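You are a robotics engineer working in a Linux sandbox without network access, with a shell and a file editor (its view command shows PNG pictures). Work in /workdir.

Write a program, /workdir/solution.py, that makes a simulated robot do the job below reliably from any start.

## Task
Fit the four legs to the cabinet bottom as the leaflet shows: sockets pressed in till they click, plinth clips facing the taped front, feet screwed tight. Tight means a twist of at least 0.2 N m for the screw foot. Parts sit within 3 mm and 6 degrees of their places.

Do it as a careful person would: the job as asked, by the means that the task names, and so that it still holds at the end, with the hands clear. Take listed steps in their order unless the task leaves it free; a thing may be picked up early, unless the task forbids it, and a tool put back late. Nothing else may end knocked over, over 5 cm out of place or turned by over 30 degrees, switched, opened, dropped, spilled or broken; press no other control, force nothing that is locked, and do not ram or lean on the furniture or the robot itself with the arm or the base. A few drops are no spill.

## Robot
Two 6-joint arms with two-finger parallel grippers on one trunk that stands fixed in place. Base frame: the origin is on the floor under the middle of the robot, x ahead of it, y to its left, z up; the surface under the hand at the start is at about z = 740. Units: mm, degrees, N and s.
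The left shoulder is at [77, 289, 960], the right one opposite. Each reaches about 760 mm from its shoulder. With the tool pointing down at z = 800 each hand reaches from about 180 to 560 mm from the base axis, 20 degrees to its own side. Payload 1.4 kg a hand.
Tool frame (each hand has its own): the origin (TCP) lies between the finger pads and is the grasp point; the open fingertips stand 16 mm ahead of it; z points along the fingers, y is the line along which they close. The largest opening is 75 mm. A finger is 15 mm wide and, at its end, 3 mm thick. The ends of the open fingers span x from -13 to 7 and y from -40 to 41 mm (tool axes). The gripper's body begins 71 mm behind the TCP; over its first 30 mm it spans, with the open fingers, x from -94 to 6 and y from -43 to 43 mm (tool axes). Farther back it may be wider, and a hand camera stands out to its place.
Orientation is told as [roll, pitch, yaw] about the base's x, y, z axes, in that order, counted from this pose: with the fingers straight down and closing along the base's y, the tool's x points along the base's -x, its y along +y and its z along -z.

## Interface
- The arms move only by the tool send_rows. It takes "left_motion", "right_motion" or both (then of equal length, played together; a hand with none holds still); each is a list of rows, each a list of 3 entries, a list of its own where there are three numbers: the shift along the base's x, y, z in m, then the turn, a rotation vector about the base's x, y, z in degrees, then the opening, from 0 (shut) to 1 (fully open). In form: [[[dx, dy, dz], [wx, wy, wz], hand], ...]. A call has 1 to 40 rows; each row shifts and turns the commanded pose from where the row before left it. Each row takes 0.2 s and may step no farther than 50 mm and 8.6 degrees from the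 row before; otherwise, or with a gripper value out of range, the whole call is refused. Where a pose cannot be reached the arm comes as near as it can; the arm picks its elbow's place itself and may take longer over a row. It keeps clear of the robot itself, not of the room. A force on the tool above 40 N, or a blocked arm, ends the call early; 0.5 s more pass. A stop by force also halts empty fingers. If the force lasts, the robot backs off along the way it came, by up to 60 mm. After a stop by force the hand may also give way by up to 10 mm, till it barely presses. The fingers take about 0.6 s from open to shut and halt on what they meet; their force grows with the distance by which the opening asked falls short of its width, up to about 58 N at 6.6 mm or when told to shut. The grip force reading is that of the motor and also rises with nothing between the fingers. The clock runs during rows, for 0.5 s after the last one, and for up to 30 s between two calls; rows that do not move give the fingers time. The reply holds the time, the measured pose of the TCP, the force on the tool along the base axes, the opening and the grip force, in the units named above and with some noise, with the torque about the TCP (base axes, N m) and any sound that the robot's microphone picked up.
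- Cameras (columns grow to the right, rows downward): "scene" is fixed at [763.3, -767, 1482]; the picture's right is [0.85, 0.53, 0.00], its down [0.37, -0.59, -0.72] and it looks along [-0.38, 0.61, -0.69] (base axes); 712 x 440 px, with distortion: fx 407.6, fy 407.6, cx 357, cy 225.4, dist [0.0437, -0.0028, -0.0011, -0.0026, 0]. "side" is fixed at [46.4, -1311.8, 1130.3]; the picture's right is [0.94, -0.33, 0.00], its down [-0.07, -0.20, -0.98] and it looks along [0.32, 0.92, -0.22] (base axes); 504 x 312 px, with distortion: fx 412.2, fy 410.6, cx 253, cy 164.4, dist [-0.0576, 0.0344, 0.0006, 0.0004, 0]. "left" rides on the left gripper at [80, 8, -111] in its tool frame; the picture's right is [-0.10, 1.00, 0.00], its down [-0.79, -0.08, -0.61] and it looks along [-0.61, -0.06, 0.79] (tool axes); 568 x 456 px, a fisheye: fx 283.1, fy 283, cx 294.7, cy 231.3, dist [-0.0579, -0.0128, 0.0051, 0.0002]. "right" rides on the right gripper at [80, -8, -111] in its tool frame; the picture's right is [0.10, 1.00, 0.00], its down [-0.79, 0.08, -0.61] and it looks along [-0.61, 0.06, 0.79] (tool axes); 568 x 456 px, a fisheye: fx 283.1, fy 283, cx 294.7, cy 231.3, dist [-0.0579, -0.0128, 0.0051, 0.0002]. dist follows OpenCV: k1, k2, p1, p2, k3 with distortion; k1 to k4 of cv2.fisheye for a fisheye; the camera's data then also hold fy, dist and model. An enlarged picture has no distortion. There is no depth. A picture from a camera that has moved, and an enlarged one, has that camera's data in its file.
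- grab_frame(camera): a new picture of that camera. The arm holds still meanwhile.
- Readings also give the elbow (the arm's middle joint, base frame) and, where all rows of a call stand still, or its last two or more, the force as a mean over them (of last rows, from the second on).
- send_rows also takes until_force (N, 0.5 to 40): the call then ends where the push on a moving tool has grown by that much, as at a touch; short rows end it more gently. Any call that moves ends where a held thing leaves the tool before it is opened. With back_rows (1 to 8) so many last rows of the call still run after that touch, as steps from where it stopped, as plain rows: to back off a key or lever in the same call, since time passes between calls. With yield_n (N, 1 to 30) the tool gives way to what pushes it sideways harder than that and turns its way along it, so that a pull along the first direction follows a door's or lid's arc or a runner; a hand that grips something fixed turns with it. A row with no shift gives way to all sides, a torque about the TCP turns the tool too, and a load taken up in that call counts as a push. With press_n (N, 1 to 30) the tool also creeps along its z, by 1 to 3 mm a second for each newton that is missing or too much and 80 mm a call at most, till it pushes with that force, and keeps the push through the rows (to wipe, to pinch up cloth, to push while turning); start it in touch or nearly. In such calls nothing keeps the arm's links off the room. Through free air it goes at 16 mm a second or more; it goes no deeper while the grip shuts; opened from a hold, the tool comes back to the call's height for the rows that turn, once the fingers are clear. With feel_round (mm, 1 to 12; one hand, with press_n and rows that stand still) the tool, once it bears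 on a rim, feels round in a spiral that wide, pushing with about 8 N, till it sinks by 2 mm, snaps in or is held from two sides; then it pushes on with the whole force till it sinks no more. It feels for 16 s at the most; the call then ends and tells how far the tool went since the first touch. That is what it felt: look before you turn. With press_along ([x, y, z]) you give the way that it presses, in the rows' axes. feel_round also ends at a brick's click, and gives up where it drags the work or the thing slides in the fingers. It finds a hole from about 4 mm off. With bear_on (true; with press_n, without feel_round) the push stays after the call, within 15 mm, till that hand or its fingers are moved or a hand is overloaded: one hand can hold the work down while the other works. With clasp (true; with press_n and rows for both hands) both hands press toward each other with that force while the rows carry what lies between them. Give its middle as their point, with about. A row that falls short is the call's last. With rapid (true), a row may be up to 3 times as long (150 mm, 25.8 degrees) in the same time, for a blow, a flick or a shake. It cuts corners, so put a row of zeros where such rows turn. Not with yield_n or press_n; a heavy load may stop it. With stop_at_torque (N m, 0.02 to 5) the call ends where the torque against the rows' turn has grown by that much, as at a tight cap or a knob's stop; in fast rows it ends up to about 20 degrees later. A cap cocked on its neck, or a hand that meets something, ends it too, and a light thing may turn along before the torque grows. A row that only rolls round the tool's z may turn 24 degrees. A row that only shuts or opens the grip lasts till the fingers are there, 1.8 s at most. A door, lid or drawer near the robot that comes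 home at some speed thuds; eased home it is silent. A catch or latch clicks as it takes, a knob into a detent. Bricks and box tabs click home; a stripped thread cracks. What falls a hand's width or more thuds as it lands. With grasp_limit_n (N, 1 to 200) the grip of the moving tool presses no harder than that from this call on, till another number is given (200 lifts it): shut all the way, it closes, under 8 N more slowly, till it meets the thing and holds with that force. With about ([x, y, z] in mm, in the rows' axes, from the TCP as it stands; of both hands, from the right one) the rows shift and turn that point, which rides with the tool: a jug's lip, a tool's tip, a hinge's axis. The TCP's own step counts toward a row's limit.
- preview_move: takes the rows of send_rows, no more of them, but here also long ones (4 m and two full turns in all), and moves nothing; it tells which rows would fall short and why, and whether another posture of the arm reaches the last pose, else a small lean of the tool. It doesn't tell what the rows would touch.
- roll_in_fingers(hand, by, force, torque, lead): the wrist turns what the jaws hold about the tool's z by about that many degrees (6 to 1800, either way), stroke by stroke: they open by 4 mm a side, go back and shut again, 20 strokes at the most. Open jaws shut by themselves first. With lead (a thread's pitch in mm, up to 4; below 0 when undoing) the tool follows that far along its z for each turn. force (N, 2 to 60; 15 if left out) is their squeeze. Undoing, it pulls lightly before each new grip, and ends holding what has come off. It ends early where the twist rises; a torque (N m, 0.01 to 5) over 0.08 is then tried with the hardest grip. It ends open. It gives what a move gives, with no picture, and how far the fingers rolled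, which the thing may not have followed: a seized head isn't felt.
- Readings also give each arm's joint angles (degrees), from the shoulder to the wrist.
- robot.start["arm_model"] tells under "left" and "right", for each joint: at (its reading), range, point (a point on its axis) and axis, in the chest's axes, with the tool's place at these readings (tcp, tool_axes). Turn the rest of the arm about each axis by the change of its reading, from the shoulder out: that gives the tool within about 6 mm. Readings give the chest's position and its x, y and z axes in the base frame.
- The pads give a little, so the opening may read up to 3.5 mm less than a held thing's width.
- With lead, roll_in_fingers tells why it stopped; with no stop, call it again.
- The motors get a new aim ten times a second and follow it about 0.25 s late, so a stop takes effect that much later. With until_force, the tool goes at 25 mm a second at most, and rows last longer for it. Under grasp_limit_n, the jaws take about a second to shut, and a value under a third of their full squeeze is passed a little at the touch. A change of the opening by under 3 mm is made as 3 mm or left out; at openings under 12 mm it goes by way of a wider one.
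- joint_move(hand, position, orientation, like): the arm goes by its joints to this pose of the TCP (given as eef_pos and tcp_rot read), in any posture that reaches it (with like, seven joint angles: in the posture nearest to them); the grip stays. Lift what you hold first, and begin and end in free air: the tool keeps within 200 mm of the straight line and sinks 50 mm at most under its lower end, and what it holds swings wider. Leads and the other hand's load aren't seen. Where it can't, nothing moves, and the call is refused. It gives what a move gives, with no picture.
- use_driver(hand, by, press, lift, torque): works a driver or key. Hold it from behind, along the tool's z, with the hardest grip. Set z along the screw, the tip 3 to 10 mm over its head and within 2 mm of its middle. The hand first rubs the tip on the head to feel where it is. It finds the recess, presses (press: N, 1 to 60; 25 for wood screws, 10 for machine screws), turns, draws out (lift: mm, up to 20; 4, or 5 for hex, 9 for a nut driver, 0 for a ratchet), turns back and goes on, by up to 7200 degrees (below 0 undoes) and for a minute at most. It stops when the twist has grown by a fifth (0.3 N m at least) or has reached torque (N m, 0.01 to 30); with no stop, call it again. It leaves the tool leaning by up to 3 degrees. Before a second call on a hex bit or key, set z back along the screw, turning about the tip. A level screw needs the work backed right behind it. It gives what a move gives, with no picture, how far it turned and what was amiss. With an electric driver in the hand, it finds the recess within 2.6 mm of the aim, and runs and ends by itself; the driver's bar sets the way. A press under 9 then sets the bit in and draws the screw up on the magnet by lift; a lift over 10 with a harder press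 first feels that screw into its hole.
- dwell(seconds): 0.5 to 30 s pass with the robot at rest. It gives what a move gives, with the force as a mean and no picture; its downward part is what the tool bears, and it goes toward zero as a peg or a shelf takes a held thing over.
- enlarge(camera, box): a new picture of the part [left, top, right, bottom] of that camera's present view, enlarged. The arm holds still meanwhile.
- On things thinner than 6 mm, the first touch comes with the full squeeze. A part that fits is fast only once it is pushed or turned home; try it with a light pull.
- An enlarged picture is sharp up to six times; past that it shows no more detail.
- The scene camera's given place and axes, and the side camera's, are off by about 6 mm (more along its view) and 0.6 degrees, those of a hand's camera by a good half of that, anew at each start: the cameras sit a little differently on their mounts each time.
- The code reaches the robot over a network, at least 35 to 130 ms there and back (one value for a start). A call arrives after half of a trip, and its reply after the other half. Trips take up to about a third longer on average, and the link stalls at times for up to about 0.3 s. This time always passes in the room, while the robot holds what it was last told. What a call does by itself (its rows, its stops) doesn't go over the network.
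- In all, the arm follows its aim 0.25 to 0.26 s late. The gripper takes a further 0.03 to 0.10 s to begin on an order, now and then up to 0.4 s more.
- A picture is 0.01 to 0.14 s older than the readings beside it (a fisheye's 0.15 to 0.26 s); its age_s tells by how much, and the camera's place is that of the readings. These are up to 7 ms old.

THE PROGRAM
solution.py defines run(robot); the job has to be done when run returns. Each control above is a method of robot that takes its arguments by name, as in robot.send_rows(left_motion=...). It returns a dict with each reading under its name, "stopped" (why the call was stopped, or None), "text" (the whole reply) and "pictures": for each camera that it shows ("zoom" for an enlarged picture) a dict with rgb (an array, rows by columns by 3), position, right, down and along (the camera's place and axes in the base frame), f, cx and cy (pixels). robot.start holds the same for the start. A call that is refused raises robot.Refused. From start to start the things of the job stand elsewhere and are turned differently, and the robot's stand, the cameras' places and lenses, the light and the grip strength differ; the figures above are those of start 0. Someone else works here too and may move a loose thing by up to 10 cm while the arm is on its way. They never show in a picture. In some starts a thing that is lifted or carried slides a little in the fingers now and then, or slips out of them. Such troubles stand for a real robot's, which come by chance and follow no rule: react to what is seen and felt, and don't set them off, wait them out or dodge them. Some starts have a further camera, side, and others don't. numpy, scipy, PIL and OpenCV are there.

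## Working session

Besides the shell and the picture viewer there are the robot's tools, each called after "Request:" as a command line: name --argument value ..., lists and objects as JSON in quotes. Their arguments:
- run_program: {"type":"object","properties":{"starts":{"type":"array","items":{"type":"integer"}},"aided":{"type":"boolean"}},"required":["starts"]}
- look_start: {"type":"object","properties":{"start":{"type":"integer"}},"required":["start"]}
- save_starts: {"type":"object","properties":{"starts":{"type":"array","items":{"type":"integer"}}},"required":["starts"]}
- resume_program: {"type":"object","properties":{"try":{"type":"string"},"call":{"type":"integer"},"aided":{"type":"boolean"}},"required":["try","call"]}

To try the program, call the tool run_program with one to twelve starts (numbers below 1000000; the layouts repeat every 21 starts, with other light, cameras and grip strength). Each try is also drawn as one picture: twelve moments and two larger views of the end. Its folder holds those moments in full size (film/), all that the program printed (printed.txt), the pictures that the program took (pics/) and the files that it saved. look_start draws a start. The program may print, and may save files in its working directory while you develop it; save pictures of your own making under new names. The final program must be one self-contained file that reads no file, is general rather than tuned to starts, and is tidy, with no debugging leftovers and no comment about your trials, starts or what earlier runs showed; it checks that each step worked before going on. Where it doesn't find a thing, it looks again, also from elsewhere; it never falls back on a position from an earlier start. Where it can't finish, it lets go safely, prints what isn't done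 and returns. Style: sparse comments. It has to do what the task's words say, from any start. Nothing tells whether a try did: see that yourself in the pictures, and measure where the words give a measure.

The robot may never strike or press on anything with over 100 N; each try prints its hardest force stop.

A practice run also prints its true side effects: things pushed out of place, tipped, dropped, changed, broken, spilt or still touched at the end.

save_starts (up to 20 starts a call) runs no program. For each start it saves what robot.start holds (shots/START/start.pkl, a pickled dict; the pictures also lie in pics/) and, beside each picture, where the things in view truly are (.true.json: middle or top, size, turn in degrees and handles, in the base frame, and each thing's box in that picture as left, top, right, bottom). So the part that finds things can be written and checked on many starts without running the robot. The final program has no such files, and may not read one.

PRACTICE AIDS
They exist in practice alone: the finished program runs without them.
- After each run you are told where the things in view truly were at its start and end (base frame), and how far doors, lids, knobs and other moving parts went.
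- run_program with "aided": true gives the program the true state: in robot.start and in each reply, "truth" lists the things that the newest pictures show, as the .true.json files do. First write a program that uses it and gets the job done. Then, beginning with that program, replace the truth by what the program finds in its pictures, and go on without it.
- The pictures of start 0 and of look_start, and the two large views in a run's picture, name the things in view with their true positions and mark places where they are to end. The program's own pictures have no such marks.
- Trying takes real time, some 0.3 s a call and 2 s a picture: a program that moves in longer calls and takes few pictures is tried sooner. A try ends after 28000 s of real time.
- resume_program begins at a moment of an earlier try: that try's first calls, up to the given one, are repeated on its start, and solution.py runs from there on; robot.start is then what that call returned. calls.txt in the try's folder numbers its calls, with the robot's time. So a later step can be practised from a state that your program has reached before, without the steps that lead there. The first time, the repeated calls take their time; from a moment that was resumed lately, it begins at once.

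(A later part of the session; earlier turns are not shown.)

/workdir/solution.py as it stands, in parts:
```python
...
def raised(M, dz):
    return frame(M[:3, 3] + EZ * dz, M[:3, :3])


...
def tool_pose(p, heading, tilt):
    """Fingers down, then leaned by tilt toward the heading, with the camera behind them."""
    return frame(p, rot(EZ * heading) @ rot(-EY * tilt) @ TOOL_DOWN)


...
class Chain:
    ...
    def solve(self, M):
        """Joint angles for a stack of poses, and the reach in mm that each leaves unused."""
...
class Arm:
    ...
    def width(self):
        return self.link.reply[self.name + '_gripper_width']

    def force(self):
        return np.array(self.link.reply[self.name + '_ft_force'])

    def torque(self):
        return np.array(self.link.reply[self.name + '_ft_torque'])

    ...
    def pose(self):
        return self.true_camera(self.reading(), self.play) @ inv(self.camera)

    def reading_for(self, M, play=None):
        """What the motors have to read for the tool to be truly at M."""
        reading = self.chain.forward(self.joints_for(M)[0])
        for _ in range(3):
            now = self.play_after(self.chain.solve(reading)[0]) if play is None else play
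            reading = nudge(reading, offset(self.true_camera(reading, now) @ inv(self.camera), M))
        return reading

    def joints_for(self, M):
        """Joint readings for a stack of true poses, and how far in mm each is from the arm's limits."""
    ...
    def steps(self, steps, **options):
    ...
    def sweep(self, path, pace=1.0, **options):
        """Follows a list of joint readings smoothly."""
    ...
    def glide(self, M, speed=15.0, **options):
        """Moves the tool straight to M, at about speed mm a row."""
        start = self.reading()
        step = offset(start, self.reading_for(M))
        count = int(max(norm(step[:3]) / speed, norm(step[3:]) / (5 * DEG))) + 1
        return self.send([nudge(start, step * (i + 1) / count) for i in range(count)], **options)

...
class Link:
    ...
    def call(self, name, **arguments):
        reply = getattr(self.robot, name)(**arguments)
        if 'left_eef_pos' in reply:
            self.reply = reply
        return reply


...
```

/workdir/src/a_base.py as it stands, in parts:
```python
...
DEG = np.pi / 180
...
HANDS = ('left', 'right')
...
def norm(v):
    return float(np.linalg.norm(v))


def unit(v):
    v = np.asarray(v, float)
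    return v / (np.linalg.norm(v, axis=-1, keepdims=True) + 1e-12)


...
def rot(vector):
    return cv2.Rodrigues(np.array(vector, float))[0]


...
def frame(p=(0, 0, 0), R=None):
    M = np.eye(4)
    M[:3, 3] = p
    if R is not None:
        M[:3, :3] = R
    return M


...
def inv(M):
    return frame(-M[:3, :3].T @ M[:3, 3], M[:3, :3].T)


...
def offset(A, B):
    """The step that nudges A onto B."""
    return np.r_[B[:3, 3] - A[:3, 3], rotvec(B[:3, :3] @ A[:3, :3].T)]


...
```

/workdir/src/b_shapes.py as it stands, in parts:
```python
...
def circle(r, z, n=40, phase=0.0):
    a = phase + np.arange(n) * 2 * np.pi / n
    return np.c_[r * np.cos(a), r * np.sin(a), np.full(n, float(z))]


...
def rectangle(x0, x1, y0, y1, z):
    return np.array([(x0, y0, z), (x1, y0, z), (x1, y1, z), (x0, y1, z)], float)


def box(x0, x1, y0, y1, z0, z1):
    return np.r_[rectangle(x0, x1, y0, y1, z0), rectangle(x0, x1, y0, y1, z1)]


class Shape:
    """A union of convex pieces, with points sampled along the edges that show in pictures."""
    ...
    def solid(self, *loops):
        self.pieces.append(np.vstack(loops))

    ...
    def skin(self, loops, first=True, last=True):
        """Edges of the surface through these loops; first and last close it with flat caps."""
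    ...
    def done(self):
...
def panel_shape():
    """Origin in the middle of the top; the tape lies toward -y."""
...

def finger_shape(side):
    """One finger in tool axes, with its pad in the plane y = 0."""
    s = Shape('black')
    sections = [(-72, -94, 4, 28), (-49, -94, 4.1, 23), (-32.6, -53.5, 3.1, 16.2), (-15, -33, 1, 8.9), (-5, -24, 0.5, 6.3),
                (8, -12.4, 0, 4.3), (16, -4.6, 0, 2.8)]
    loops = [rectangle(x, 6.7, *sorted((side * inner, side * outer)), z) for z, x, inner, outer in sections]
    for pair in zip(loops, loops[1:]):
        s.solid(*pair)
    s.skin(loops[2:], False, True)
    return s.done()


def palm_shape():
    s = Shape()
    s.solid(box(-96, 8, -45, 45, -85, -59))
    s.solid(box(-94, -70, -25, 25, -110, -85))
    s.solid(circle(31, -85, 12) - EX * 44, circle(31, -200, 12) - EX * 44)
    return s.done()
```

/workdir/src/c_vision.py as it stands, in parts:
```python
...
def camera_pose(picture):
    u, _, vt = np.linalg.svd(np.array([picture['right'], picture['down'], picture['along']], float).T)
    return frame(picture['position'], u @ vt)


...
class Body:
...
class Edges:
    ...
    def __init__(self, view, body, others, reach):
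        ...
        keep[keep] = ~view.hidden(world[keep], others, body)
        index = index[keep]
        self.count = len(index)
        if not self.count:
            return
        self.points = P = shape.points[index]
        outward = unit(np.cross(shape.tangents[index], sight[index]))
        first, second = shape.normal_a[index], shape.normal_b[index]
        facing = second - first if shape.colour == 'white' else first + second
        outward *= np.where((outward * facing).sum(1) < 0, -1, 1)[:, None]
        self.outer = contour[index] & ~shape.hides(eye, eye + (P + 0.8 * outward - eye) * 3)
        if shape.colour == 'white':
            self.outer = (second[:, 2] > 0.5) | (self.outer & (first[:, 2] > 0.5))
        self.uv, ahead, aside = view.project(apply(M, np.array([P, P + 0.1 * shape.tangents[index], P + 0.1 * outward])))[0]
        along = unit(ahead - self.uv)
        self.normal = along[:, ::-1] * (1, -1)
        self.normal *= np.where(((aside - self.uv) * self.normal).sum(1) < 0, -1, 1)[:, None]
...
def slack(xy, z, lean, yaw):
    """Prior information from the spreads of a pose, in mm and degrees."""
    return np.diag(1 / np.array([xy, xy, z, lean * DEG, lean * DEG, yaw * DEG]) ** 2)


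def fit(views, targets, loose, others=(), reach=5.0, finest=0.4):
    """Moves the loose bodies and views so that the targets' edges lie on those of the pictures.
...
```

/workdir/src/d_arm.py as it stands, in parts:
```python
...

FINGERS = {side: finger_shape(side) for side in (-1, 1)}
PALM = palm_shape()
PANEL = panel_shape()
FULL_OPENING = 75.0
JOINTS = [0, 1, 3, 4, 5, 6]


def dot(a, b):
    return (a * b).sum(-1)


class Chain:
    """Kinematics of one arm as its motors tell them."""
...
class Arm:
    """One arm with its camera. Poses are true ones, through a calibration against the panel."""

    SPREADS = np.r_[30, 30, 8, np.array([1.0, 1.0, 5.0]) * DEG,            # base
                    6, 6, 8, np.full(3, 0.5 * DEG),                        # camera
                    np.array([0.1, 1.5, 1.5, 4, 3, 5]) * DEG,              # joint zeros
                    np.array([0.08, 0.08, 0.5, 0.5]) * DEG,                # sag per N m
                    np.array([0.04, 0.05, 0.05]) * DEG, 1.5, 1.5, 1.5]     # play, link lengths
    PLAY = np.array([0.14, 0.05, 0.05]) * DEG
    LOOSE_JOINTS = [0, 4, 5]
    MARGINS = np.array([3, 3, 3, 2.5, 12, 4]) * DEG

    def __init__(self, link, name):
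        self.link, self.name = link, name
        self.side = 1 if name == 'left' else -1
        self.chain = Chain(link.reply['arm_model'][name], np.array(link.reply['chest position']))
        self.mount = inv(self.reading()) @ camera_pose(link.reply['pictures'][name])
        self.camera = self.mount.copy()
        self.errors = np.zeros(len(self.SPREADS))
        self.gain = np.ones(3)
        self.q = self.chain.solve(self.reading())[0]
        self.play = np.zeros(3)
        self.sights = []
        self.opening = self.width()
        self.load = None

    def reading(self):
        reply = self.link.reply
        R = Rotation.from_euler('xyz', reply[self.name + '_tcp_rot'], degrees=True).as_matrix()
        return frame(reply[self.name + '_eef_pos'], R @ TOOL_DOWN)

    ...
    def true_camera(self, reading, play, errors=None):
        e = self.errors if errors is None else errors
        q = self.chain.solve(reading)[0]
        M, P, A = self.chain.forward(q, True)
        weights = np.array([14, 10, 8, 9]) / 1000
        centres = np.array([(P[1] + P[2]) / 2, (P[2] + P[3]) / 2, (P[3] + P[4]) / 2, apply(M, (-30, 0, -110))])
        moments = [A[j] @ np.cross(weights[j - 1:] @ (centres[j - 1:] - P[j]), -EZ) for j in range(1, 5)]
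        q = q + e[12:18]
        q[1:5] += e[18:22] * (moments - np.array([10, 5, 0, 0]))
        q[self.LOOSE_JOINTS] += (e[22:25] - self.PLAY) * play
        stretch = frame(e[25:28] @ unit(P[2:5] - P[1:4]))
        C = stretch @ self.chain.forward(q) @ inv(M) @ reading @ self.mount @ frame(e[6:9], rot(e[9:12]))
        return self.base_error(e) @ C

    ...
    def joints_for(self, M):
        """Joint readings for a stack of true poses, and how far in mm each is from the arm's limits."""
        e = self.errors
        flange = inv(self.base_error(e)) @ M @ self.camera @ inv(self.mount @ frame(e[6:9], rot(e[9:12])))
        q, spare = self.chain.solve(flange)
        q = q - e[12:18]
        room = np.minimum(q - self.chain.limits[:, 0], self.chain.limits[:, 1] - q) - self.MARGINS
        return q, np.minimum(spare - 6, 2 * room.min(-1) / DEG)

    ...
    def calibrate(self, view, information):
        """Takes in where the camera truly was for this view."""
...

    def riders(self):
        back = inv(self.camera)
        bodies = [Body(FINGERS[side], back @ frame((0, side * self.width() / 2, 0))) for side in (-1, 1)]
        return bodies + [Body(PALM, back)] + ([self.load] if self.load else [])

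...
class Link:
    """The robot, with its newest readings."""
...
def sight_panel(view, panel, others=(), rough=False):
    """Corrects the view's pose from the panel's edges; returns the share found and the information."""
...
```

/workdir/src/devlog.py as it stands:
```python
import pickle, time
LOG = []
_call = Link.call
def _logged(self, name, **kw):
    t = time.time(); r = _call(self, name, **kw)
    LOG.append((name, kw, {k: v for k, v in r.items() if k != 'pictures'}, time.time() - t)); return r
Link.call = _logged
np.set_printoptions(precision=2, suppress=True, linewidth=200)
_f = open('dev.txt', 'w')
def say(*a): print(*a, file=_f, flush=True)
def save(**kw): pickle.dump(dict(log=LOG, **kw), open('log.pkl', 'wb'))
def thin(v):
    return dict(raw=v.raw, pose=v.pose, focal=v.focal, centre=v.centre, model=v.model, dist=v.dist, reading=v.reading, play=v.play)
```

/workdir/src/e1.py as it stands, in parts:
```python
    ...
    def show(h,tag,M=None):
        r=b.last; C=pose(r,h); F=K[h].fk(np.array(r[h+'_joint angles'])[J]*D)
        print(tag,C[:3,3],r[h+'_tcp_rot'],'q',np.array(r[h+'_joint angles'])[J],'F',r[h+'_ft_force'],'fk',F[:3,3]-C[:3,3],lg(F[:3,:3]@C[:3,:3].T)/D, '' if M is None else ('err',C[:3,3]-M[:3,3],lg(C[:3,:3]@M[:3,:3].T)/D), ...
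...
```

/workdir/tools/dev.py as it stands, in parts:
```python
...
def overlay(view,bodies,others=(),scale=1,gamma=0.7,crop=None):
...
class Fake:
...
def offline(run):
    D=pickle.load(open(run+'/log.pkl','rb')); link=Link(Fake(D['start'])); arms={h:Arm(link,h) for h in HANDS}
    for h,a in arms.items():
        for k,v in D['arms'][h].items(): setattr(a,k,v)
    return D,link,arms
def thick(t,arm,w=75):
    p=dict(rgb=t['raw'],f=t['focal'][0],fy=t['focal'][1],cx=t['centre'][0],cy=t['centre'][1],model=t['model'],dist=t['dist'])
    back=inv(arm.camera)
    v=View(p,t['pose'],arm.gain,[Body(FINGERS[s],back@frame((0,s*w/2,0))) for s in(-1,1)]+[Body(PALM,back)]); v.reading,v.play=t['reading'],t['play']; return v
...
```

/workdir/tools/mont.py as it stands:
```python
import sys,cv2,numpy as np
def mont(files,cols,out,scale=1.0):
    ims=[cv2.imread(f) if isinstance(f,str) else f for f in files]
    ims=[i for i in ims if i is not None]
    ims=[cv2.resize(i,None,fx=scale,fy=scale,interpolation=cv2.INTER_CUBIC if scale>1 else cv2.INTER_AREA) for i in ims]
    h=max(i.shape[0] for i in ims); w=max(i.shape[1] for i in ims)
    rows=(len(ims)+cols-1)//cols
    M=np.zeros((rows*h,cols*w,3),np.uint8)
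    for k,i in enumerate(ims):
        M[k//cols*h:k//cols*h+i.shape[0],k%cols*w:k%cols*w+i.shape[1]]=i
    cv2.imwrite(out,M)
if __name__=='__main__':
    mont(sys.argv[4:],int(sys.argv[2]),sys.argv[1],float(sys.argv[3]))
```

```bash
cd /workdir && cat > tools/p2.py <<'E'
exec(open('/workdir/tools/dev.py').read())
ims=[]
for s,ii in ((14,(0,3)),(17,(1,9)),(11,(0,4)),(7,(7,)),(18,(1,))):
    D,link,arms=offline(f'runs/006_start{s}'); pan=Body(PANEL,D['panel']); a=arms['right']
    for i in ii:
        v=thick(D['out']['right'][i][1],a); v.pose=a.true_camera(v.reading,v.play); p0=v.pose
        sh,H=sight_panel(v,pan); print(s,i,sh,offset(p0,v.pose)*[1,1,1,57,57,57]); ims.append(overlay(v,[pan],gamma=1.2,scale=3,crop=620))
mont(ims,3,'v/a.png',1)
E
python3 tools/p2.py
```

```text
14 0 0.9066213794526617 [-3.38  5.68  3.62 -0.77 -0.28 -0.2 ]
14 3 0.8463870245665908 [ 0.45  0.04 -0.48  0.04 -0.    0.1 ]
17 1 0.8575242365962253 [-0.17  2.48 -3.18 -0.06 -0.22  0.04]
17 9 0.826717933280036 [-0.35  2.49 -2.89  0.   -0.31  0.  ]
11 0 0.9398676949205559 [-0.23 -0.61  1.12 -0.09  0.09 -0.02]
11 4 0.9120756736964686 [ 2.34 -1.53  0.74 -0.06 -0.11 -0.15]
7 7 0.5433521101746001 [ 16.02   2.51 -12.49   1.55   0.79   1.09]
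18 1 0.7749868980515907 [-0.84 -1.46 -4.65  0.42 -0.38  0.16]
```

View /workdir/v/a.png

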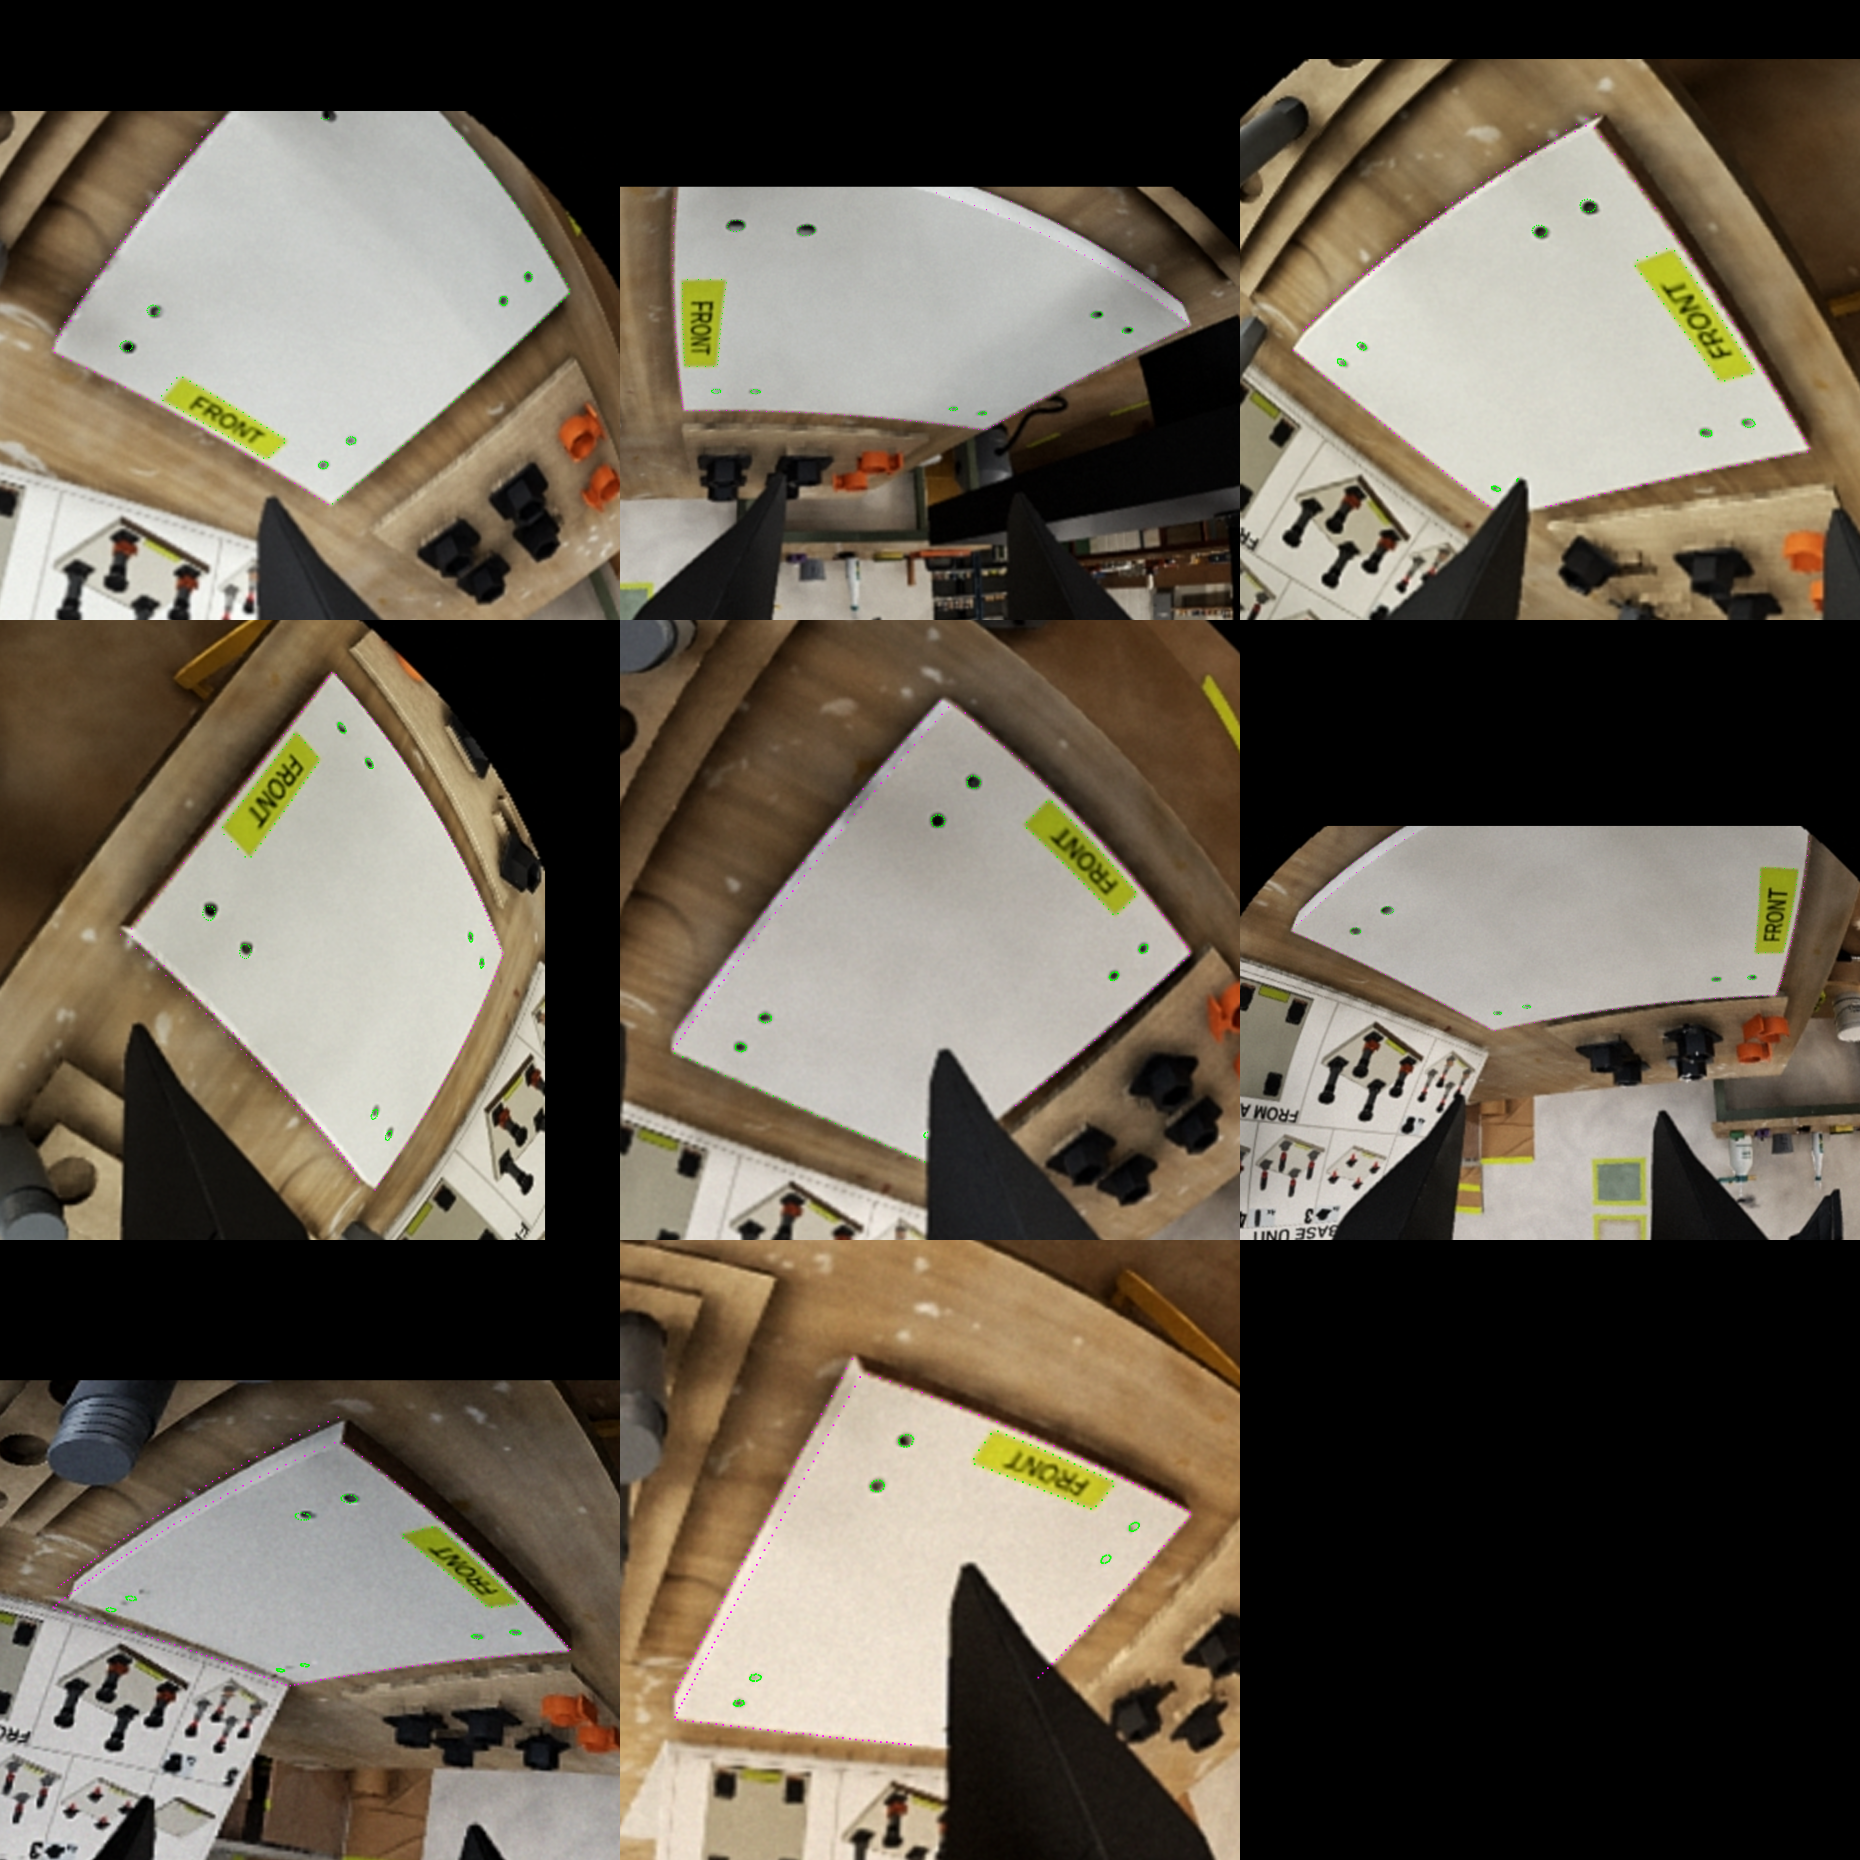

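```bash
cd /workdir && python3 - <<'E'
s=open('src/c_vision.py').read()
s=s.replace("facing = second - first if shape.colour == 'white' else first + second","facing = second - first * dot(first, second)[:, None] if shape.colour == 'white' else first + second")
open('src/c_vision.py','w').write(s)
s=open('src/d_arm.py').read()
s=s.replace('''def dot(a, b):
    return (a * b).sum(-1)


''','')
open('src/d_arm.py','w').write(s)
s=open('src/a_base.py').read()
s=s.replace('''def unit(v):''','''def dot(a, b):
    return (a * b).sum(-1)


def unit(v):''')
open('src/a_base.py','w').write(s)
E
cat > tools/p2.py <<'E'
exec(open('/workdir/tools/dev.py').read())
ims=[]
for s in (1,4,7,11,13,14,17,18):
    D,link,arms=offline(f'runs/006_start{s}'); pan=Body(PANEL,D['panel'])
    for h,a in list(arms.items())[1:]:
        shs=[];ms=[]; a.errors=0*a.errors
        for i,(k,t,sh,H) in enumerate(D['out'][h][:12]):
            v=thick(t,a)
            if i: v.pose=a.true_camera(v.reading,v.play)
            sh,H=sight_panel(v,pan); shs.append(sh); ims.append((sh,overlay(v,[pan],gamma=1.2,scale=3,crop=620)))
            if sh>.75: a.calibrate(v,H)
        ms=[offset(a.true_camera(r,p)@inv(a.camera),C@inv(a.camera)) for r,p,C,L in a.sights]
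        print(s,h,np.array(shs),np.linalg.norm(np.array(ms)[:,:3],axis=1).round(1),a.errors[6:9])
ims.sort(key=lambda x:x[0]); mont([x[1] for x in ims[:3]],3,'v/a.png',1)
E
python3 tools/p2.py
```

```text
1 right [0.97 0.98 0.83 0.89 0.96 0.98 0.98 0.96 0.96 0.92 0.81 0.87] [0.5 0.5 0.2 0.3 0.4 1.  0.3 0.8 1.3 0.1 1.  1.4] [-0.06  0.39  8.31]
4 right [0.97 0.94 0.96 0.77 0.96 0.89 0.82 0.98 0.97 0.98 0.97 0.98] [0.7 0.7 0.4 0.4 0.4 1.  1.  0.8 0.5 0.4 1.2 0.4] [-2.53 -0.33  4.28]
7 right [0.97 0.98 0.85 0.97 0.92 0.9  0.92 0.8  0.96 0.98 0.98 0.98] [0.4 0.4 1.2 1.1 1.1 0.8 1.  0.4 0.7 0.8 0.3 0.6] [-0.72 -1.01  3.21]
11 right [0.95 0.98 0.91 0.89 0.95 0.89 0.93 0.98 0.85 0.98 0.98 0.98] [0.8 0.8 0.8 0.7 3.2 1.1 0.8 2.8 1.8 1.  0.9 0.7] [ 1.33 -4.53  2.69]
13 right [0.98 0.95 0.96 0.91 0.95 0.91 0.95 0.98 0.8  0.98 0.99 0.98] [0.3 0.6 0.3 0.7 0.7 0.3 0.6 1.5 0.3 0.6 0.6 1.4] [ 0.68 -0.27 -2.43]
14 right [0.96 0.91 0.96 0.89 0.81 0.78 0.76 0.89 0.91 0.98 0.98 0.92] [2.2 0.5 0.3 0.4 0.3 0.6 0.4 1.5 0.7 0.3 1.1 0.6] [-2.72  4.5   5.26]
17 right [0.97 0.97 0.87 0.97 0.87 0.81 0.8  0.85 0.98 0.98 0.98 0.98] [0.4 0.3 0.8 0.9 1.  1.  0.4 0.4 0.6 0.7 0.6 0.6] [ 3.37 -0.74 -0.77]
18 right [0.97 0.82 0.82 0.95 0.98 0.98 0.98 0.98 0.87 0.98 0.73 0.97] [0.5 1.1 0.6 0.5 0.1 0.5 0.1 0.6 0.6 0.8 1.4] [-3.17  3.34  6.14]
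```

```bash
cd /workdir && python3 - <<'E'
s=open('src/b_shapes.py').read()
a=s.index("def finger_shape"); b=s.index("def palm_shape")
s=s[:a]+'''def finger_shape(sides, gap=0.0):
    """Fingers in tool axes, with their pads this far apart."""
    s = Shape('black')
    sections = [(-74, -94, 4, 28), (-51.5, -94, 4.1, 23), (-35.1, -54.2, 3.1, 16.2), (-17.5, -33.7, 1, 8.9),
                (-7.5, -24.7, 0.5, 6.3), (5.5, -13.1, 0, 4.3), (13.5, -5.3, 0, 2.8)]
    for side in sides:
        loops = [rectangle(x, 6, *sorted((side * (gap / 2 + inner), side * (gap / 2 + outer))), z)
                 for z, x, inner, outer in sections]
        for pair in zip(loops, loops[1:]):
            s.solid(*pair)
        s.skin(loops[2:], False, True)
    return s.done()


'''+s[b:]
s=s.replace("box(-96, 8, -45, 45, -85, -59)","box(-96, 7, -45, 45, -87, -61)").replace("box(-94, -70, -25, 25, -110, -85)","box(-94, -70, -25, 25, -112, -87)").replace("circle(31, -85, 12)","circle(31, -87, 12)")
open('src/b_shapes.py','w').write(s)
s=open('src/d_arm.py').read()
s=s.replace("FINGERS = {side: finger_shape(side) for side in (-1, 1)}\n","FULL_OPENING = 75.0\nFINGERS = {side: finger_shape([side]) for side in (-1, 1)}\n").replace("PANEL = panel_shape()\nFULL_OPENING = 75.0\n","PANEL = panel_shape()\n")
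s=s.replace("6, 6, 8, np.full(3, 0.5 * DEG),                        # camera","0.8, 0.8, 0.8, np.full(3, 0.5 * DEG),                  # camera")
s=s.replace("reading @ self.mount @ frame(e[6:9], rot(e[9:12]))\n","reading @ self.camera @ frame(e[6:9], rot(e[9:12]))\n")
s=s.replace('''        self.mount = inv(self.reading()) @ camera_pose(link.reply['pictures'][name])
        self.camera = self.mount.copy()
''','''        self.camera = inv(self.reading()) @ camera_pose(link.reply['pictures'][name])
''')
s=s.replace("inv(self.mount @ frame(e[6:9], rot(e[9:12])))","inv(self.camera @ frame(e[6:9], rot(e[9:12])))").replace("@ self.mount @ frame(e[6:9], rot(e[9:12]))\n                @ inv","@ self.camera @ frame(e[6:9], rot(e[9:12]))\n                @ inv")
s=s.replace('''    def riders(self):''','''    def find_fingers(self, views):
        """Corrects the camera's place on the hand from how the open fingers show."""
        hand = Body(finger_shape((-1, 1), FULL_OPENING), inv(self.camera))
        for view in views:
            view.riders = [hand, Body(PALM, hand.pose)]
        fit(views, [hand], {hand: slack(6, 8, 0.05, 0.05)}, reach=8)
        self.camera = inv(hand.pose)
        for view in views:
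            view.riders = self.riders()

    def riders(self):''')
open('src/d_arm.py','w').write(s)
E
grep -n mount src/d_arm.py
cat > tools/recal.py <<'E'
exec(open('/workdir/tools/dev.py').read())
for s in map(int,sys.argv[1:]):
    D=pickle.load(open(f'runs/006_start{s}/log.pkl','rb')); link=Link(Fake(D['start'])); pan=Body(PANEL,D['panel']); out={}
    for h in HANDS:
        a=Arm(link,h); a.gain=D['arms'][h]['gain']; vs=[thick(t,a) for k,t,_,_ in D['out'][h][:12]]; shs=[]
        for i,v in enumerate(vs):
            if i in (0,3): a.find_fingers(vs[:i+1])
            v.riders=a.riders()
            if i: v.pose=a.true_camera(v.reading,v.play)
            sh,H=sight_panel(v,pan); shs.append(sh)
            if sh>.78: a.calibrate(v,H)
        ms=[offset(a.true_camera(r,p)@inv(a.camera),C@inv(a.camera)) for r,p,C,L in a.sights]
        print(s,h,len(ms),np.linalg.norm(np.array(ms)[:,:3],axis=1).round(1),a.errors[6:9])
        out[h]=dict(errors=a.errors,gain=a.gain,camera=a.camera,sights=a.sights)
    st=D['start']; pickle.dump(dict(arms=out,panel=D['panel'],start=st),open(f'runs/006_start{s}/cal.pkl','wb'))
E
sed -i "s#D=pickle.load(open(run+'/log.pkl','rb')); link=Link(Fake(D\['start'\])); arms={h:Arm(link,h) for h in HANDS}#D=pickle.load(open(run+'/log.pkl','rb')); D.update(pickle.load(open(run+'/cal.pkl','rb'))); link=Link(Fake(D['start'])); arms={h:Arm(link,h) for h in HANDS}#" tools/dev.py
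time python3 tools/recal.py 0 1 4 5 7 8 11 13 14 17 18 19; tail -3 runs/006_start0/calls.txt
```

```text
0 left 12 [0.6 0.6 0.5 0.5 2.4 0.4 0.6 0.4 1.3 2.2 0.5 0.4] [-0.09 -0.47  0.12]
0 right 12 [0.7 0.7 0.8 0.5 1.4 0.2 0.9 0.5 0.6 1.  0.5 0.6] [ 0.12 -0.76  0.04]
1 left 12 [1.9 0.5 0.3 0.5 0.7 0.2 0.7 0.6 0.6 0.6 0.6 0.3] [-0.16  0.97 -0.44]
1 right 12 [0.5 0.5 0.3 0.4 0.4 1.  0.3 0.7 1.1 0.1 1.  1.4] [-0.07 -0.35  0.28]
4 left 12 [0.8 0.4 0.5 0.5 0.4 0.7 0.6 0.5 0.8 0.4 0.5 0.6] [ 0.15 -0.15 -0.47]
4 right 11 [0.6 0.9 0.5 0.4 1.  1.  0.8 0.5 0.4 1.2 0.3] [ 0.08 -0.19 -0.28]
5 left 12 [0.3 1.  0.8 0.8 0.4 0.5 0.6 0.3 0.6 1.1 0.7 1.2] [ 0.16  0.04 -0.29]
5 right 12 [1.5 0.8 1.  0.9 2.8 0.3 0.9 0.7 0.8 1.  0.8 0.2] [ 0.04 -0.79  0.63]
7 left 12 [1.4 0.4 0.5 0.9 0.3 0.6 0.9 0.7 0.5 0.7 0.8 0.7] [-0.09 -0.38 -0.12]
7 right 12 [0.4 0.3 1.3 1.  1.1 0.9 1.  0.4 0.7 0.9 0.2 0.6] [ 0.17 -1.    0.53]
8 left 12 [0.3 0.8 0.3 0.3 0.9 0.6 1.6 0.6 0.4 0.3 0.6 0.8] [-0.1   0.19 -0.28]
8 right 12 [0.7 1.2 0.3 0.4 0.6 0.4 0.5 0.3 0.1 0.3 0.5 0.5] [ 0.07 -1.03 -0.01]
11 left 12 [0.8 0.5 0.6 0.6 0.3 0.4 0.4 0.3 1.6 1.5 0.5 0.5] [-0.03 -0.78  0.17]
11 right 12 [0.8 0.8 0.9 0.8 3.2 1.  1.  2.7 1.7 1.1 0.8 0.7] [ 0.09 -0.66  0.16]
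13 left 12 [0.4 1.3 0.6 1.9 0.3 0.8 0.4 0.5 0.5 0.8 0.5 0.5] [ 0.2  -0.12 -0.21]
13 right 12 [0.3 0.6 0.3 0.8 0.6 0.3 0.7 1.4 0.3 0.3 0.6 1.5] [ 0.1  -0.52  0.09]
14 left 12 [0.9 1.1 0.3 1.2 0.7 0.5 0.9 0.4 1.5 0.4 0.3 0.3] [ 0.05 -0.71  0.03]
14 right 11 [2.2 0.6 0.1 0.3 0.4 0.8 1.5 0.9 0.3 1.  0.6] [ 0.14 -1.43 -0.04]
17 left 12 [0.8 1.4 0.7 0.9 0.8 1.2 0.4 1.  0.8 0.5 0.6 0.3] [ 0.06  0.84 -0.13]
17 right 12 [0.5 0.3 0.9 0.8 1.  1.  0.4 0.4 0.6 0.7 0.7 0.6] [ 0.29 -0.76  0.28]
18 left 12 [1.2 0.2 1.  0.8 0.6 1.2 1.  0.5 0.6 0.4 0.4 0.7] [ 0.2   0.19 -0.07]
18 right 11 [0.5 0.9 0.6 0.6 0.1 0.6 0.1 0.5 0.5 0.8 1.4] [ 0.34  0.63 -0.28]
19 left 12 [0.7 0.3 0.5 0.5 0.3 0.4 0.3 2.8 0.3 0.4 0.2 0.4] [ 0.18 -0.09 -0.2 ]
19 right 12 [1.1 0.2 0.5 0.5 0.3 0.7 0.9 0.7 0.6 0.7 0.4 0.8] [ 0.02 -0.93 -0.18]
70 144.6 s send_rows
71 144.6 s grab_frame
72 148.4 s send_rows
real	1m23.481s
user	1m23.306s
sys	0m0.344s
```

```bash
cd /workdir && cat >> src/devlog.py <<'E'
def devboot(robot, s):
    D = pickle.load(open('/workdir/runs/006_start%d/cal.pkl' % s, 'rb'))
    class F: start = D['start']
    link = Link(F); arms = {h: Arm(link, h) for h in HANDS}; link.robot = robot; link.reply = robot.start
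    for h, a in arms.items():
        for k, v in D['arms'][h].items(): setattr(a, k, v)
        a.q = a.chain.solve(a.reading())[0]; a.opening = a.width()
    return link, arms, Body(PANEL, D['panel'])
def show(d): return np.round(np.r_[d[:3], d[3:] / DEG], 2)
def extra(r): return ' | '.join(l for l in r['text'].split('\n') if not l.startswith(('left_', 'right_', 'chest', 't:', 'truth')))
E
cat > src/e4.py <<'E'
def run(robot):
    link, arms, panel = devboot(robot, 0); a = arms['left']
    def st(tag, r=None):
        M = a.pose(); say(tag, 't%.1f' % link.reply['t'], M[:3, 3], 'F', a.force(), 'T', a.torque(), extra(r) if r else '')
    a.opening = 20
    M = tool_pose((400, 50, 800), -30 * DEG, 0)
    a.sweep([a.joints_for(raised(M, 100))[0]]); st('high'); say(show(offset(a.pose(), raised(M, 100))))
    a.glide(M); say('glide', show(offset(a.pose(), M)))
    for i in range(4):
        d = offset(a.reading(), a.reading_for(M)); a.steps([d] + [0 * d] * 2); say('corr', show(offset(a.pose(), M)))
    for d in ((2, 0, 0), (0, 2, 0), (-1, 0, 0), (0, -1, 0), (-1, -1, 0)):
        p = a.pose(); a.steps([np.r_[d, 0, 0, 0]] + [np.zeros(6)] * 2); say('step', d, show(offset(p, a.pose())))
    p = a.pose(); r = link.call('dwell', seconds=3); say('dwell', show(offset(p, a.pose())))
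    a.glide(raised(M, -20)); st('low')
    for i in range(14):
        r = a.steps([np.r_[0, 0, -2, 0, 0, 0]] + [np.zeros(6)] * 2); st('dn%d' % i, r)
        if r['stopped']: break
    for i in range(5):
        r = a.steps([np.r_[0, 0, 6, 0, 0, 0]] + [np.zeros(6)] * 2); st('up%d' % i, r)
    a.glide(raised(M, -10)); st('low')
    r = a.steps([np.r_[0, 0, -2, 0, 0, 0]] * 20, until_force=5); st('until5', r)
    r = a.steps([np.zeros(6)] * 3); st('still', r)
    r = a.steps([np.r_[0, 0, 10, 0, 0, 0]] + [np.zeros(6)] * 2); st('up10', r)
    r = a.steps([np.zeros(6)] * 25, press_n=15, press_along=[0, 0, -1]); st('press15', r)
    r = a.steps([np.zeros(6)] * 3); st('still', r)
    r = a.steps([np.zeros(6)] * 25, press_n=30, press_along=[0, 0, -1]); st('press30', r)
    r = a.steps([np.zeros(6)] * 3); st('still', r)
    r = a.steps([np.r_[0, 0, 10, 0, 0, 0]] + [np.zeros(6)] * 2); st('up10', r)
    r = a.steps([np.r_[0, 0, 10, 0, 0, 0]] + [np.zeros(6)] * 2); st('up10', r)
    say(r['text']); say({k: v for k, v in r.items() if k != 'text'})
E
cat > mk.sh <<'E'
#!/bin/bash
cd /workdir; if [ -z "$1" ]; then cat src/[a-z]_*.py > solution.py; else cat src/[a-z]_*.py src/devlog.py src/$1.py > solution.py; fi; python3 -m py_compile solution.py
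E
chmod +x mk.sh; ./mk.sh e4
```

```text
(no output)
```

Request:
resume_program --try "006_start0" --call 72

```text
start 0: the program ran to its end; ended at 213 s after 42 calls; force stops 0; side effects: legs panel is still touched; picture: runs/007_start0/film.png
truly, at the start (base frame, mm): bottom panel middle [453.0, 1.0, 749.0], turned 175.0 degrees; leg tube middle [432.0, -347.0, 797.0], turned -41.0 degrees; leg tube middle [278.0, -217.0, 788.0], turned -80.0 degrees; leg tube middle [639.0, -334.0, 756.0], turned -91.0 degrees; leg tube middle [651.0, -264.0, 756.0], turned 79.0 degrees; plinth clip middle [359.0, 352.0, 759.0], turned -81.0 degrees; plinth clip middle [373.0, 258.0, 759.0], turned -81.0 degrees; leg socket middle [549.0, 382.0, 770.0], turned -81.0 degrees; leg socket middle [564.0, 288.0, 770.0], turned -81.0 degrees; leg socket middle [452.0, 367.0, 770.0], turned -81.0 degrees; leg socket middle [461.0, 257.0, 770.0], turned 50.0 degrees; screw foot middle [306.0, -317.0, 771.0], turned 141.0 degrees; screw foot middle [391.0, -449.0, 764.0], turned -176.0 degrees; screw foot middle [504.0, -322.0, 771.0], turned 105.0 degrees; screw foot middle [526.0, -501.0, 762.0], turned -140.0 degrees; socket board middle [469.0, 309.0, 750.0], turned -81.0 degrees
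truly, at the end (base frame, mm): bottom panel middle [453.0, 1.0, 749.0], turned 175.0 degrees; leg tube middle [432.0, -347.0, 797.0], turned -41.0 degrees; leg tube middle [278.0, -217.0, 788.0], turned -80.0 degrees; leg tube middle [639.0, -334.0, 756.0], turned -91.0 degrees; leg tube middle [651.0, -264.0, 756.0], turned 79.0 degrees; plinth clip middle [359.0, 352.0, 759.0], turned -81.0 degrees; plinth clip middle [373.0, 258.0, 759.0], turned -81.0 degrees; leg socket middle [549.0, 382.0, 770.0], turned -81.0 degrees; leg socket middle [564.0, 288.0, 770.0], turned -81.0 degrees; leg socket middle [452.0, 367.0, 770.0], turned -81.0 degrees; leg socket middle [461.0, 257.0, 770.0], turned 50.0 degrees; screw foot middle [306.0, -317.0, 771.0], turned 141.0 degrees; screw foot middle [391.0, -449.0, 764.0], turned -176.0 degrees; screw foot middle [504.0, -322.0, 771.0], turned 105.0 degrees; screw foot middle [526.0, -501.0, 762.0], turned -140.0 degrees; socket board middle [469.0, 309.0, 750.0], turned -81.0 degrees
```

```bash
cd /workdir && cat runs/007_start0/dev.txt | cut -c1-330
```

```text
high t152.6 [400.76  51.84 903.9 ] F [ 3.  -1.3  2. ] T [ 0.04  0.02 -0.03] 
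[-0.76 -1.84 -3.9   0.25  0.22 -0.13]
glide [-0.17  1.86 -1.53  0.08  0.06 -0.03]
corr [ 2.2  -0.23  2.63 -0.26 -0.32 -0.04]
corr [-0.97  1.1   0.09  0.02 -0.01 -0.01]
corr [ 1.08 -0.75  2.43 -0.26 -0.31 -0.02]
corr [ 1.15 -0.96  0.69 -0.1  -0.16  0.22]
step (2, 0, 0) [ 3.2  -2.49  2.95 -0.35 -0.48 -0.16]
step (0, 2, 0) [ 0.19  0.99 -0.09 -0.   -0.   -0.02]
step (-1, 0, 0) [-1.71  1.79 -1.76  0.3   0.39  0.  ]
step (0, -1, 0) [ 0.04 -0.04 -0.    0.    0.    0.  ]
step (-1, -1, 0) [ 0.13 -0.1  -0.    0.    0.    0.01]
dwell [-0.1  0.   0.   0.   0.   0. ]
low t170.3 [401.42  49.83 784.57] F [-0.7  0.8  0.3] T [ 0.02  0.05 -0.03] 
dn0 t171.5 [400.96  50.06 782.66] F [-0.2  1.7  0.2] T [ 0.02  0.01 -0.04] left joints allow a turn about the tool's z of: [130.0, -110.0]
dn1 t172.6 [401.3   49.67 780.65] F [-0.8  0.2  1. ] T [ 0.    0.03 -0.05] left joints allow a turn about the tool's z of: [130.0, -110.0]
dn2 t173.8 [401.42  49.6  779.07] F [ 0.6 -0.1  0.8] T [ 0.04 -0.02 -0.03] left joints allow a turn about the tool's z of: [130.0, -110.0]
dn3 t174.9 [401.23  49.79 777.06] F [-0.3  0.5  0.8] T [ 0.01  0.02 -0.02] left joints allow a turn about the tool's z of: [130.0, -110.0]
dn4 t176.1 [401.39  49.67 775.16] F [0.7 0.1 1.3] T [0.01 0.04 0.01] left joints allow a turn about the tool's z of: [130.0, -110.0]
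dn5 t177.2 [401.63  49.49 772.95] F [ 0.3 -0.3  0.7] T [ 0.03  0.01 -0.01] left joints allow a turn about the tool's z of: [130.0, -110.0]
dn6 t178.4 [401.68  49.45 772.55] F [-0.2  0.5  2.2] T [-0.03 -0.05 -0.02] left joints allow a turn about the tool's z of: [130.0, -110.0]
dn7 t179.6 [401.74  49.41 772.45] F [-0.5  0.6  2.3] T [-0.04  0.03 -0.02] left joints allow a turn about the tool's z of: [130.0, -110.0]
dn8 t180.7 [401.47  49.64 772.45] F [-0.6  0.7  2.8] T [-0.05 -0.01 -0.01] left joints allow a turn about the tool's z of: [130.0, -110.0]
dn9 t181.9 [401.47  49.64 772.35] F [-0.8  0.3  4.9] T [ 0.01 -0.01  0.01] left joints allow a turn about the tool's z of: [130.0, -110.0]
dn10 t183.0 [401.41  49.69 772.35] F [0.1 0.1 5.3] T [ 0.01 -0.05  0.  ] left joints allow a turn about the tool's z of: [130.0, -110.0]
dn11 t184.2 [401.41  49.69 772.25] F [-0.5  1.   5.6] T [ 0.   -0.03 -0.02] left joints allow a turn about the tool's z of: [130.0, -110.0]
dn12 t185.3 [401.41  49.69 772.15] F [-1.   0.3  6.4] T [ 0.02 -0.03 -0.01] left joints allow a turn about the tool's z of: [130.0, -110.0]
dn13 t186.5 [401.41  49.69 772.15] F [-0.7  1.4  6.2] T [ 0.05 -0.04 -0.01] left joints allow a turn about the tool's z of: [130.0, -110.0]
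up0 t187.6 [401.43  49.68 772.35] F [ 1.9 -1.6  4.2] T [0.11 0.1  0.01] left joints allow a turn about the tool's z of: [130.0, -110.0]
up1 t188.8 [401.41  49.69 772.55] F [ 2.6 -1.8  2.6] T [ 0.05  0.07 -0.03] left joints allow a turn about the tool's z of: [130.0, -110.0]
up2 t189.9 [401.23  49.83 772.85] F [ 0.9 -0.1  0.4] T [ 0.   -0.01 -0.04] left joints allow a turn about the tool's z of: [130.0, -110.0]
up3 t191.1 [399.47  51.21 773.76] F [-0.5  0.4 -0.7] T [-0.01 -0.01  0.01] left joints allow a turn about the tool's z of: [130.0, -110.0]
up4 t192.2 [399.48  51.26 777.53] F [ 0.  -0.2 -1.3] T [ 0.   -0.04 -0.04] left joints allow a turn about the tool's z of: [130.0, -110.0]
low t193.4 [400.73  49.29 791.83] F [ 0.2  0.3 -0.4] T [-0.05 -0.06  0.02] 
until5 t194.9 [401.02  49.05 791.54] F [0.3 0.1 0.1] T [ 0.01  0.01 -0.02] left joints allow a turn about the tool's z of: [130.0, -110.0] | stopped in row 5 (left hand): the force on the tool changed by as much as was asked; the commanded pose now lies on the row's line, as far along as the tool got
still t196.1 [401.1   49.02 791.46] F [1.  0.5 0.5] T [-0.04  0.   -0.03] left joints allow a turn about the tool's z of: [130.0, -110.0]
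up10 t197.2 [399.95  49.99 796.09] F [ 1.3 -0.3 -0.4] T [-0.03 -0.02 -0.01] left joints allow a turn about the tool's z of: [130.0, -110.0]
press15 t202.8 [401.74  47.94 771.29] F [-2.3  1.7 15.6] T [ 0.08 -0.04  0.01] left joints allow a turn about the tool's z of: [130.0, -110.0]
still t203.9 [401.74  47.94 771.29] F [-2.1  1.3 15.1] T [ 0.11 -0.03  0.01] left joints allow a turn about the tool's z of: [130.0, -110.0]
press30 t209.5 [401.82  47.91 769.41] F [-4.6  3.7 31.3] T [ 0.   -0.15  0.07] left joints allow a turn about the tool's z of: [130.0, -110.0]
still t210.6 [401.82  47.91 769.41] F [-3.4  3.  30.2] T [ 0.03 -0.13  0.05] left joints allow a turn about the tool's z of: [130.0, -110.0]
up10 t211.8 [401.79  47.98 769.83] F [-0.1 -0.7 27.5] T [0.16 0.   0.07] left joints allow a turn about the tool's z of: [130.0, -110.0]
up10 t212.9 [401.66  48.02 770.27] F [ 1.2 -1.9 24. ] T [ 0.21  0.06 -0.01] left joints allow a turn about the tool's z of: [130.0, -110.0]
t: 212.9
left_eef_pos: [400.1, 27.2, 772.7]
left_tcp_rot: [1.6, 1.4, -29.7]
left_ft_force: [1.2, -1.9, 24.0]
left_mean force: [0.87, -0.54, 23.63]
left_ft_torque: [0.21, 0.06, -0.01]
left_gripper_width: 20.3
left_grip_force: 0.2
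left_joint angles: [38.4, 59.6, 0.0, 63.0, 59.0, 91.4, 8.7]
left_elbow: [253.9, 146.1, 1093.0]
right_eef_pos: [318.2, -455.1, 977.9]
right_tcp_rot: [-0.7, -7.4, -15.8]
right_ft_force: [-0.2, 0.0, -0.3]
right_mean force: [0.55, 0.03, 0.08]
right_ft_torque: [0.03, 0.0, -0.01]
right_gripper_width: 75.0
right_grip_force: 0.1
right_joint angles: [-29.6, 8.8, 0.0, 94.8, 69.1, 88.9, -13.7]
right_elbow: [112.0, -329.9, 1220.9]
left joints allow a turn about the tool's z of: [130.0, -110.0]
chest position: [-0.4, -0.0, 960.0]
chest axes: [[1.0, 0.0, 0.0004], [0.0, 1.0, 0.0], [-0.0004, 0.0, 1.0]]
{'stopped': None, 't': 212.9, 'left_eef_pos': [400.1, 27.2, 772.7], 'left_tcp_rot': [1.6, 1.4, -29.7], 'left_ft_force': [1.2, -1.9, 24.0], 'left_mean force': [0.87, -0.54, 23.63], 'left_ft_torque': [0.21, 0.06, -0.01], 'left_gripper_width': 20.3, 'left_grip_force': 0.2, 'left_joint angles': [38.4, 59.6, 0.0, 63.0, 59.0, 91.4, 8.
```

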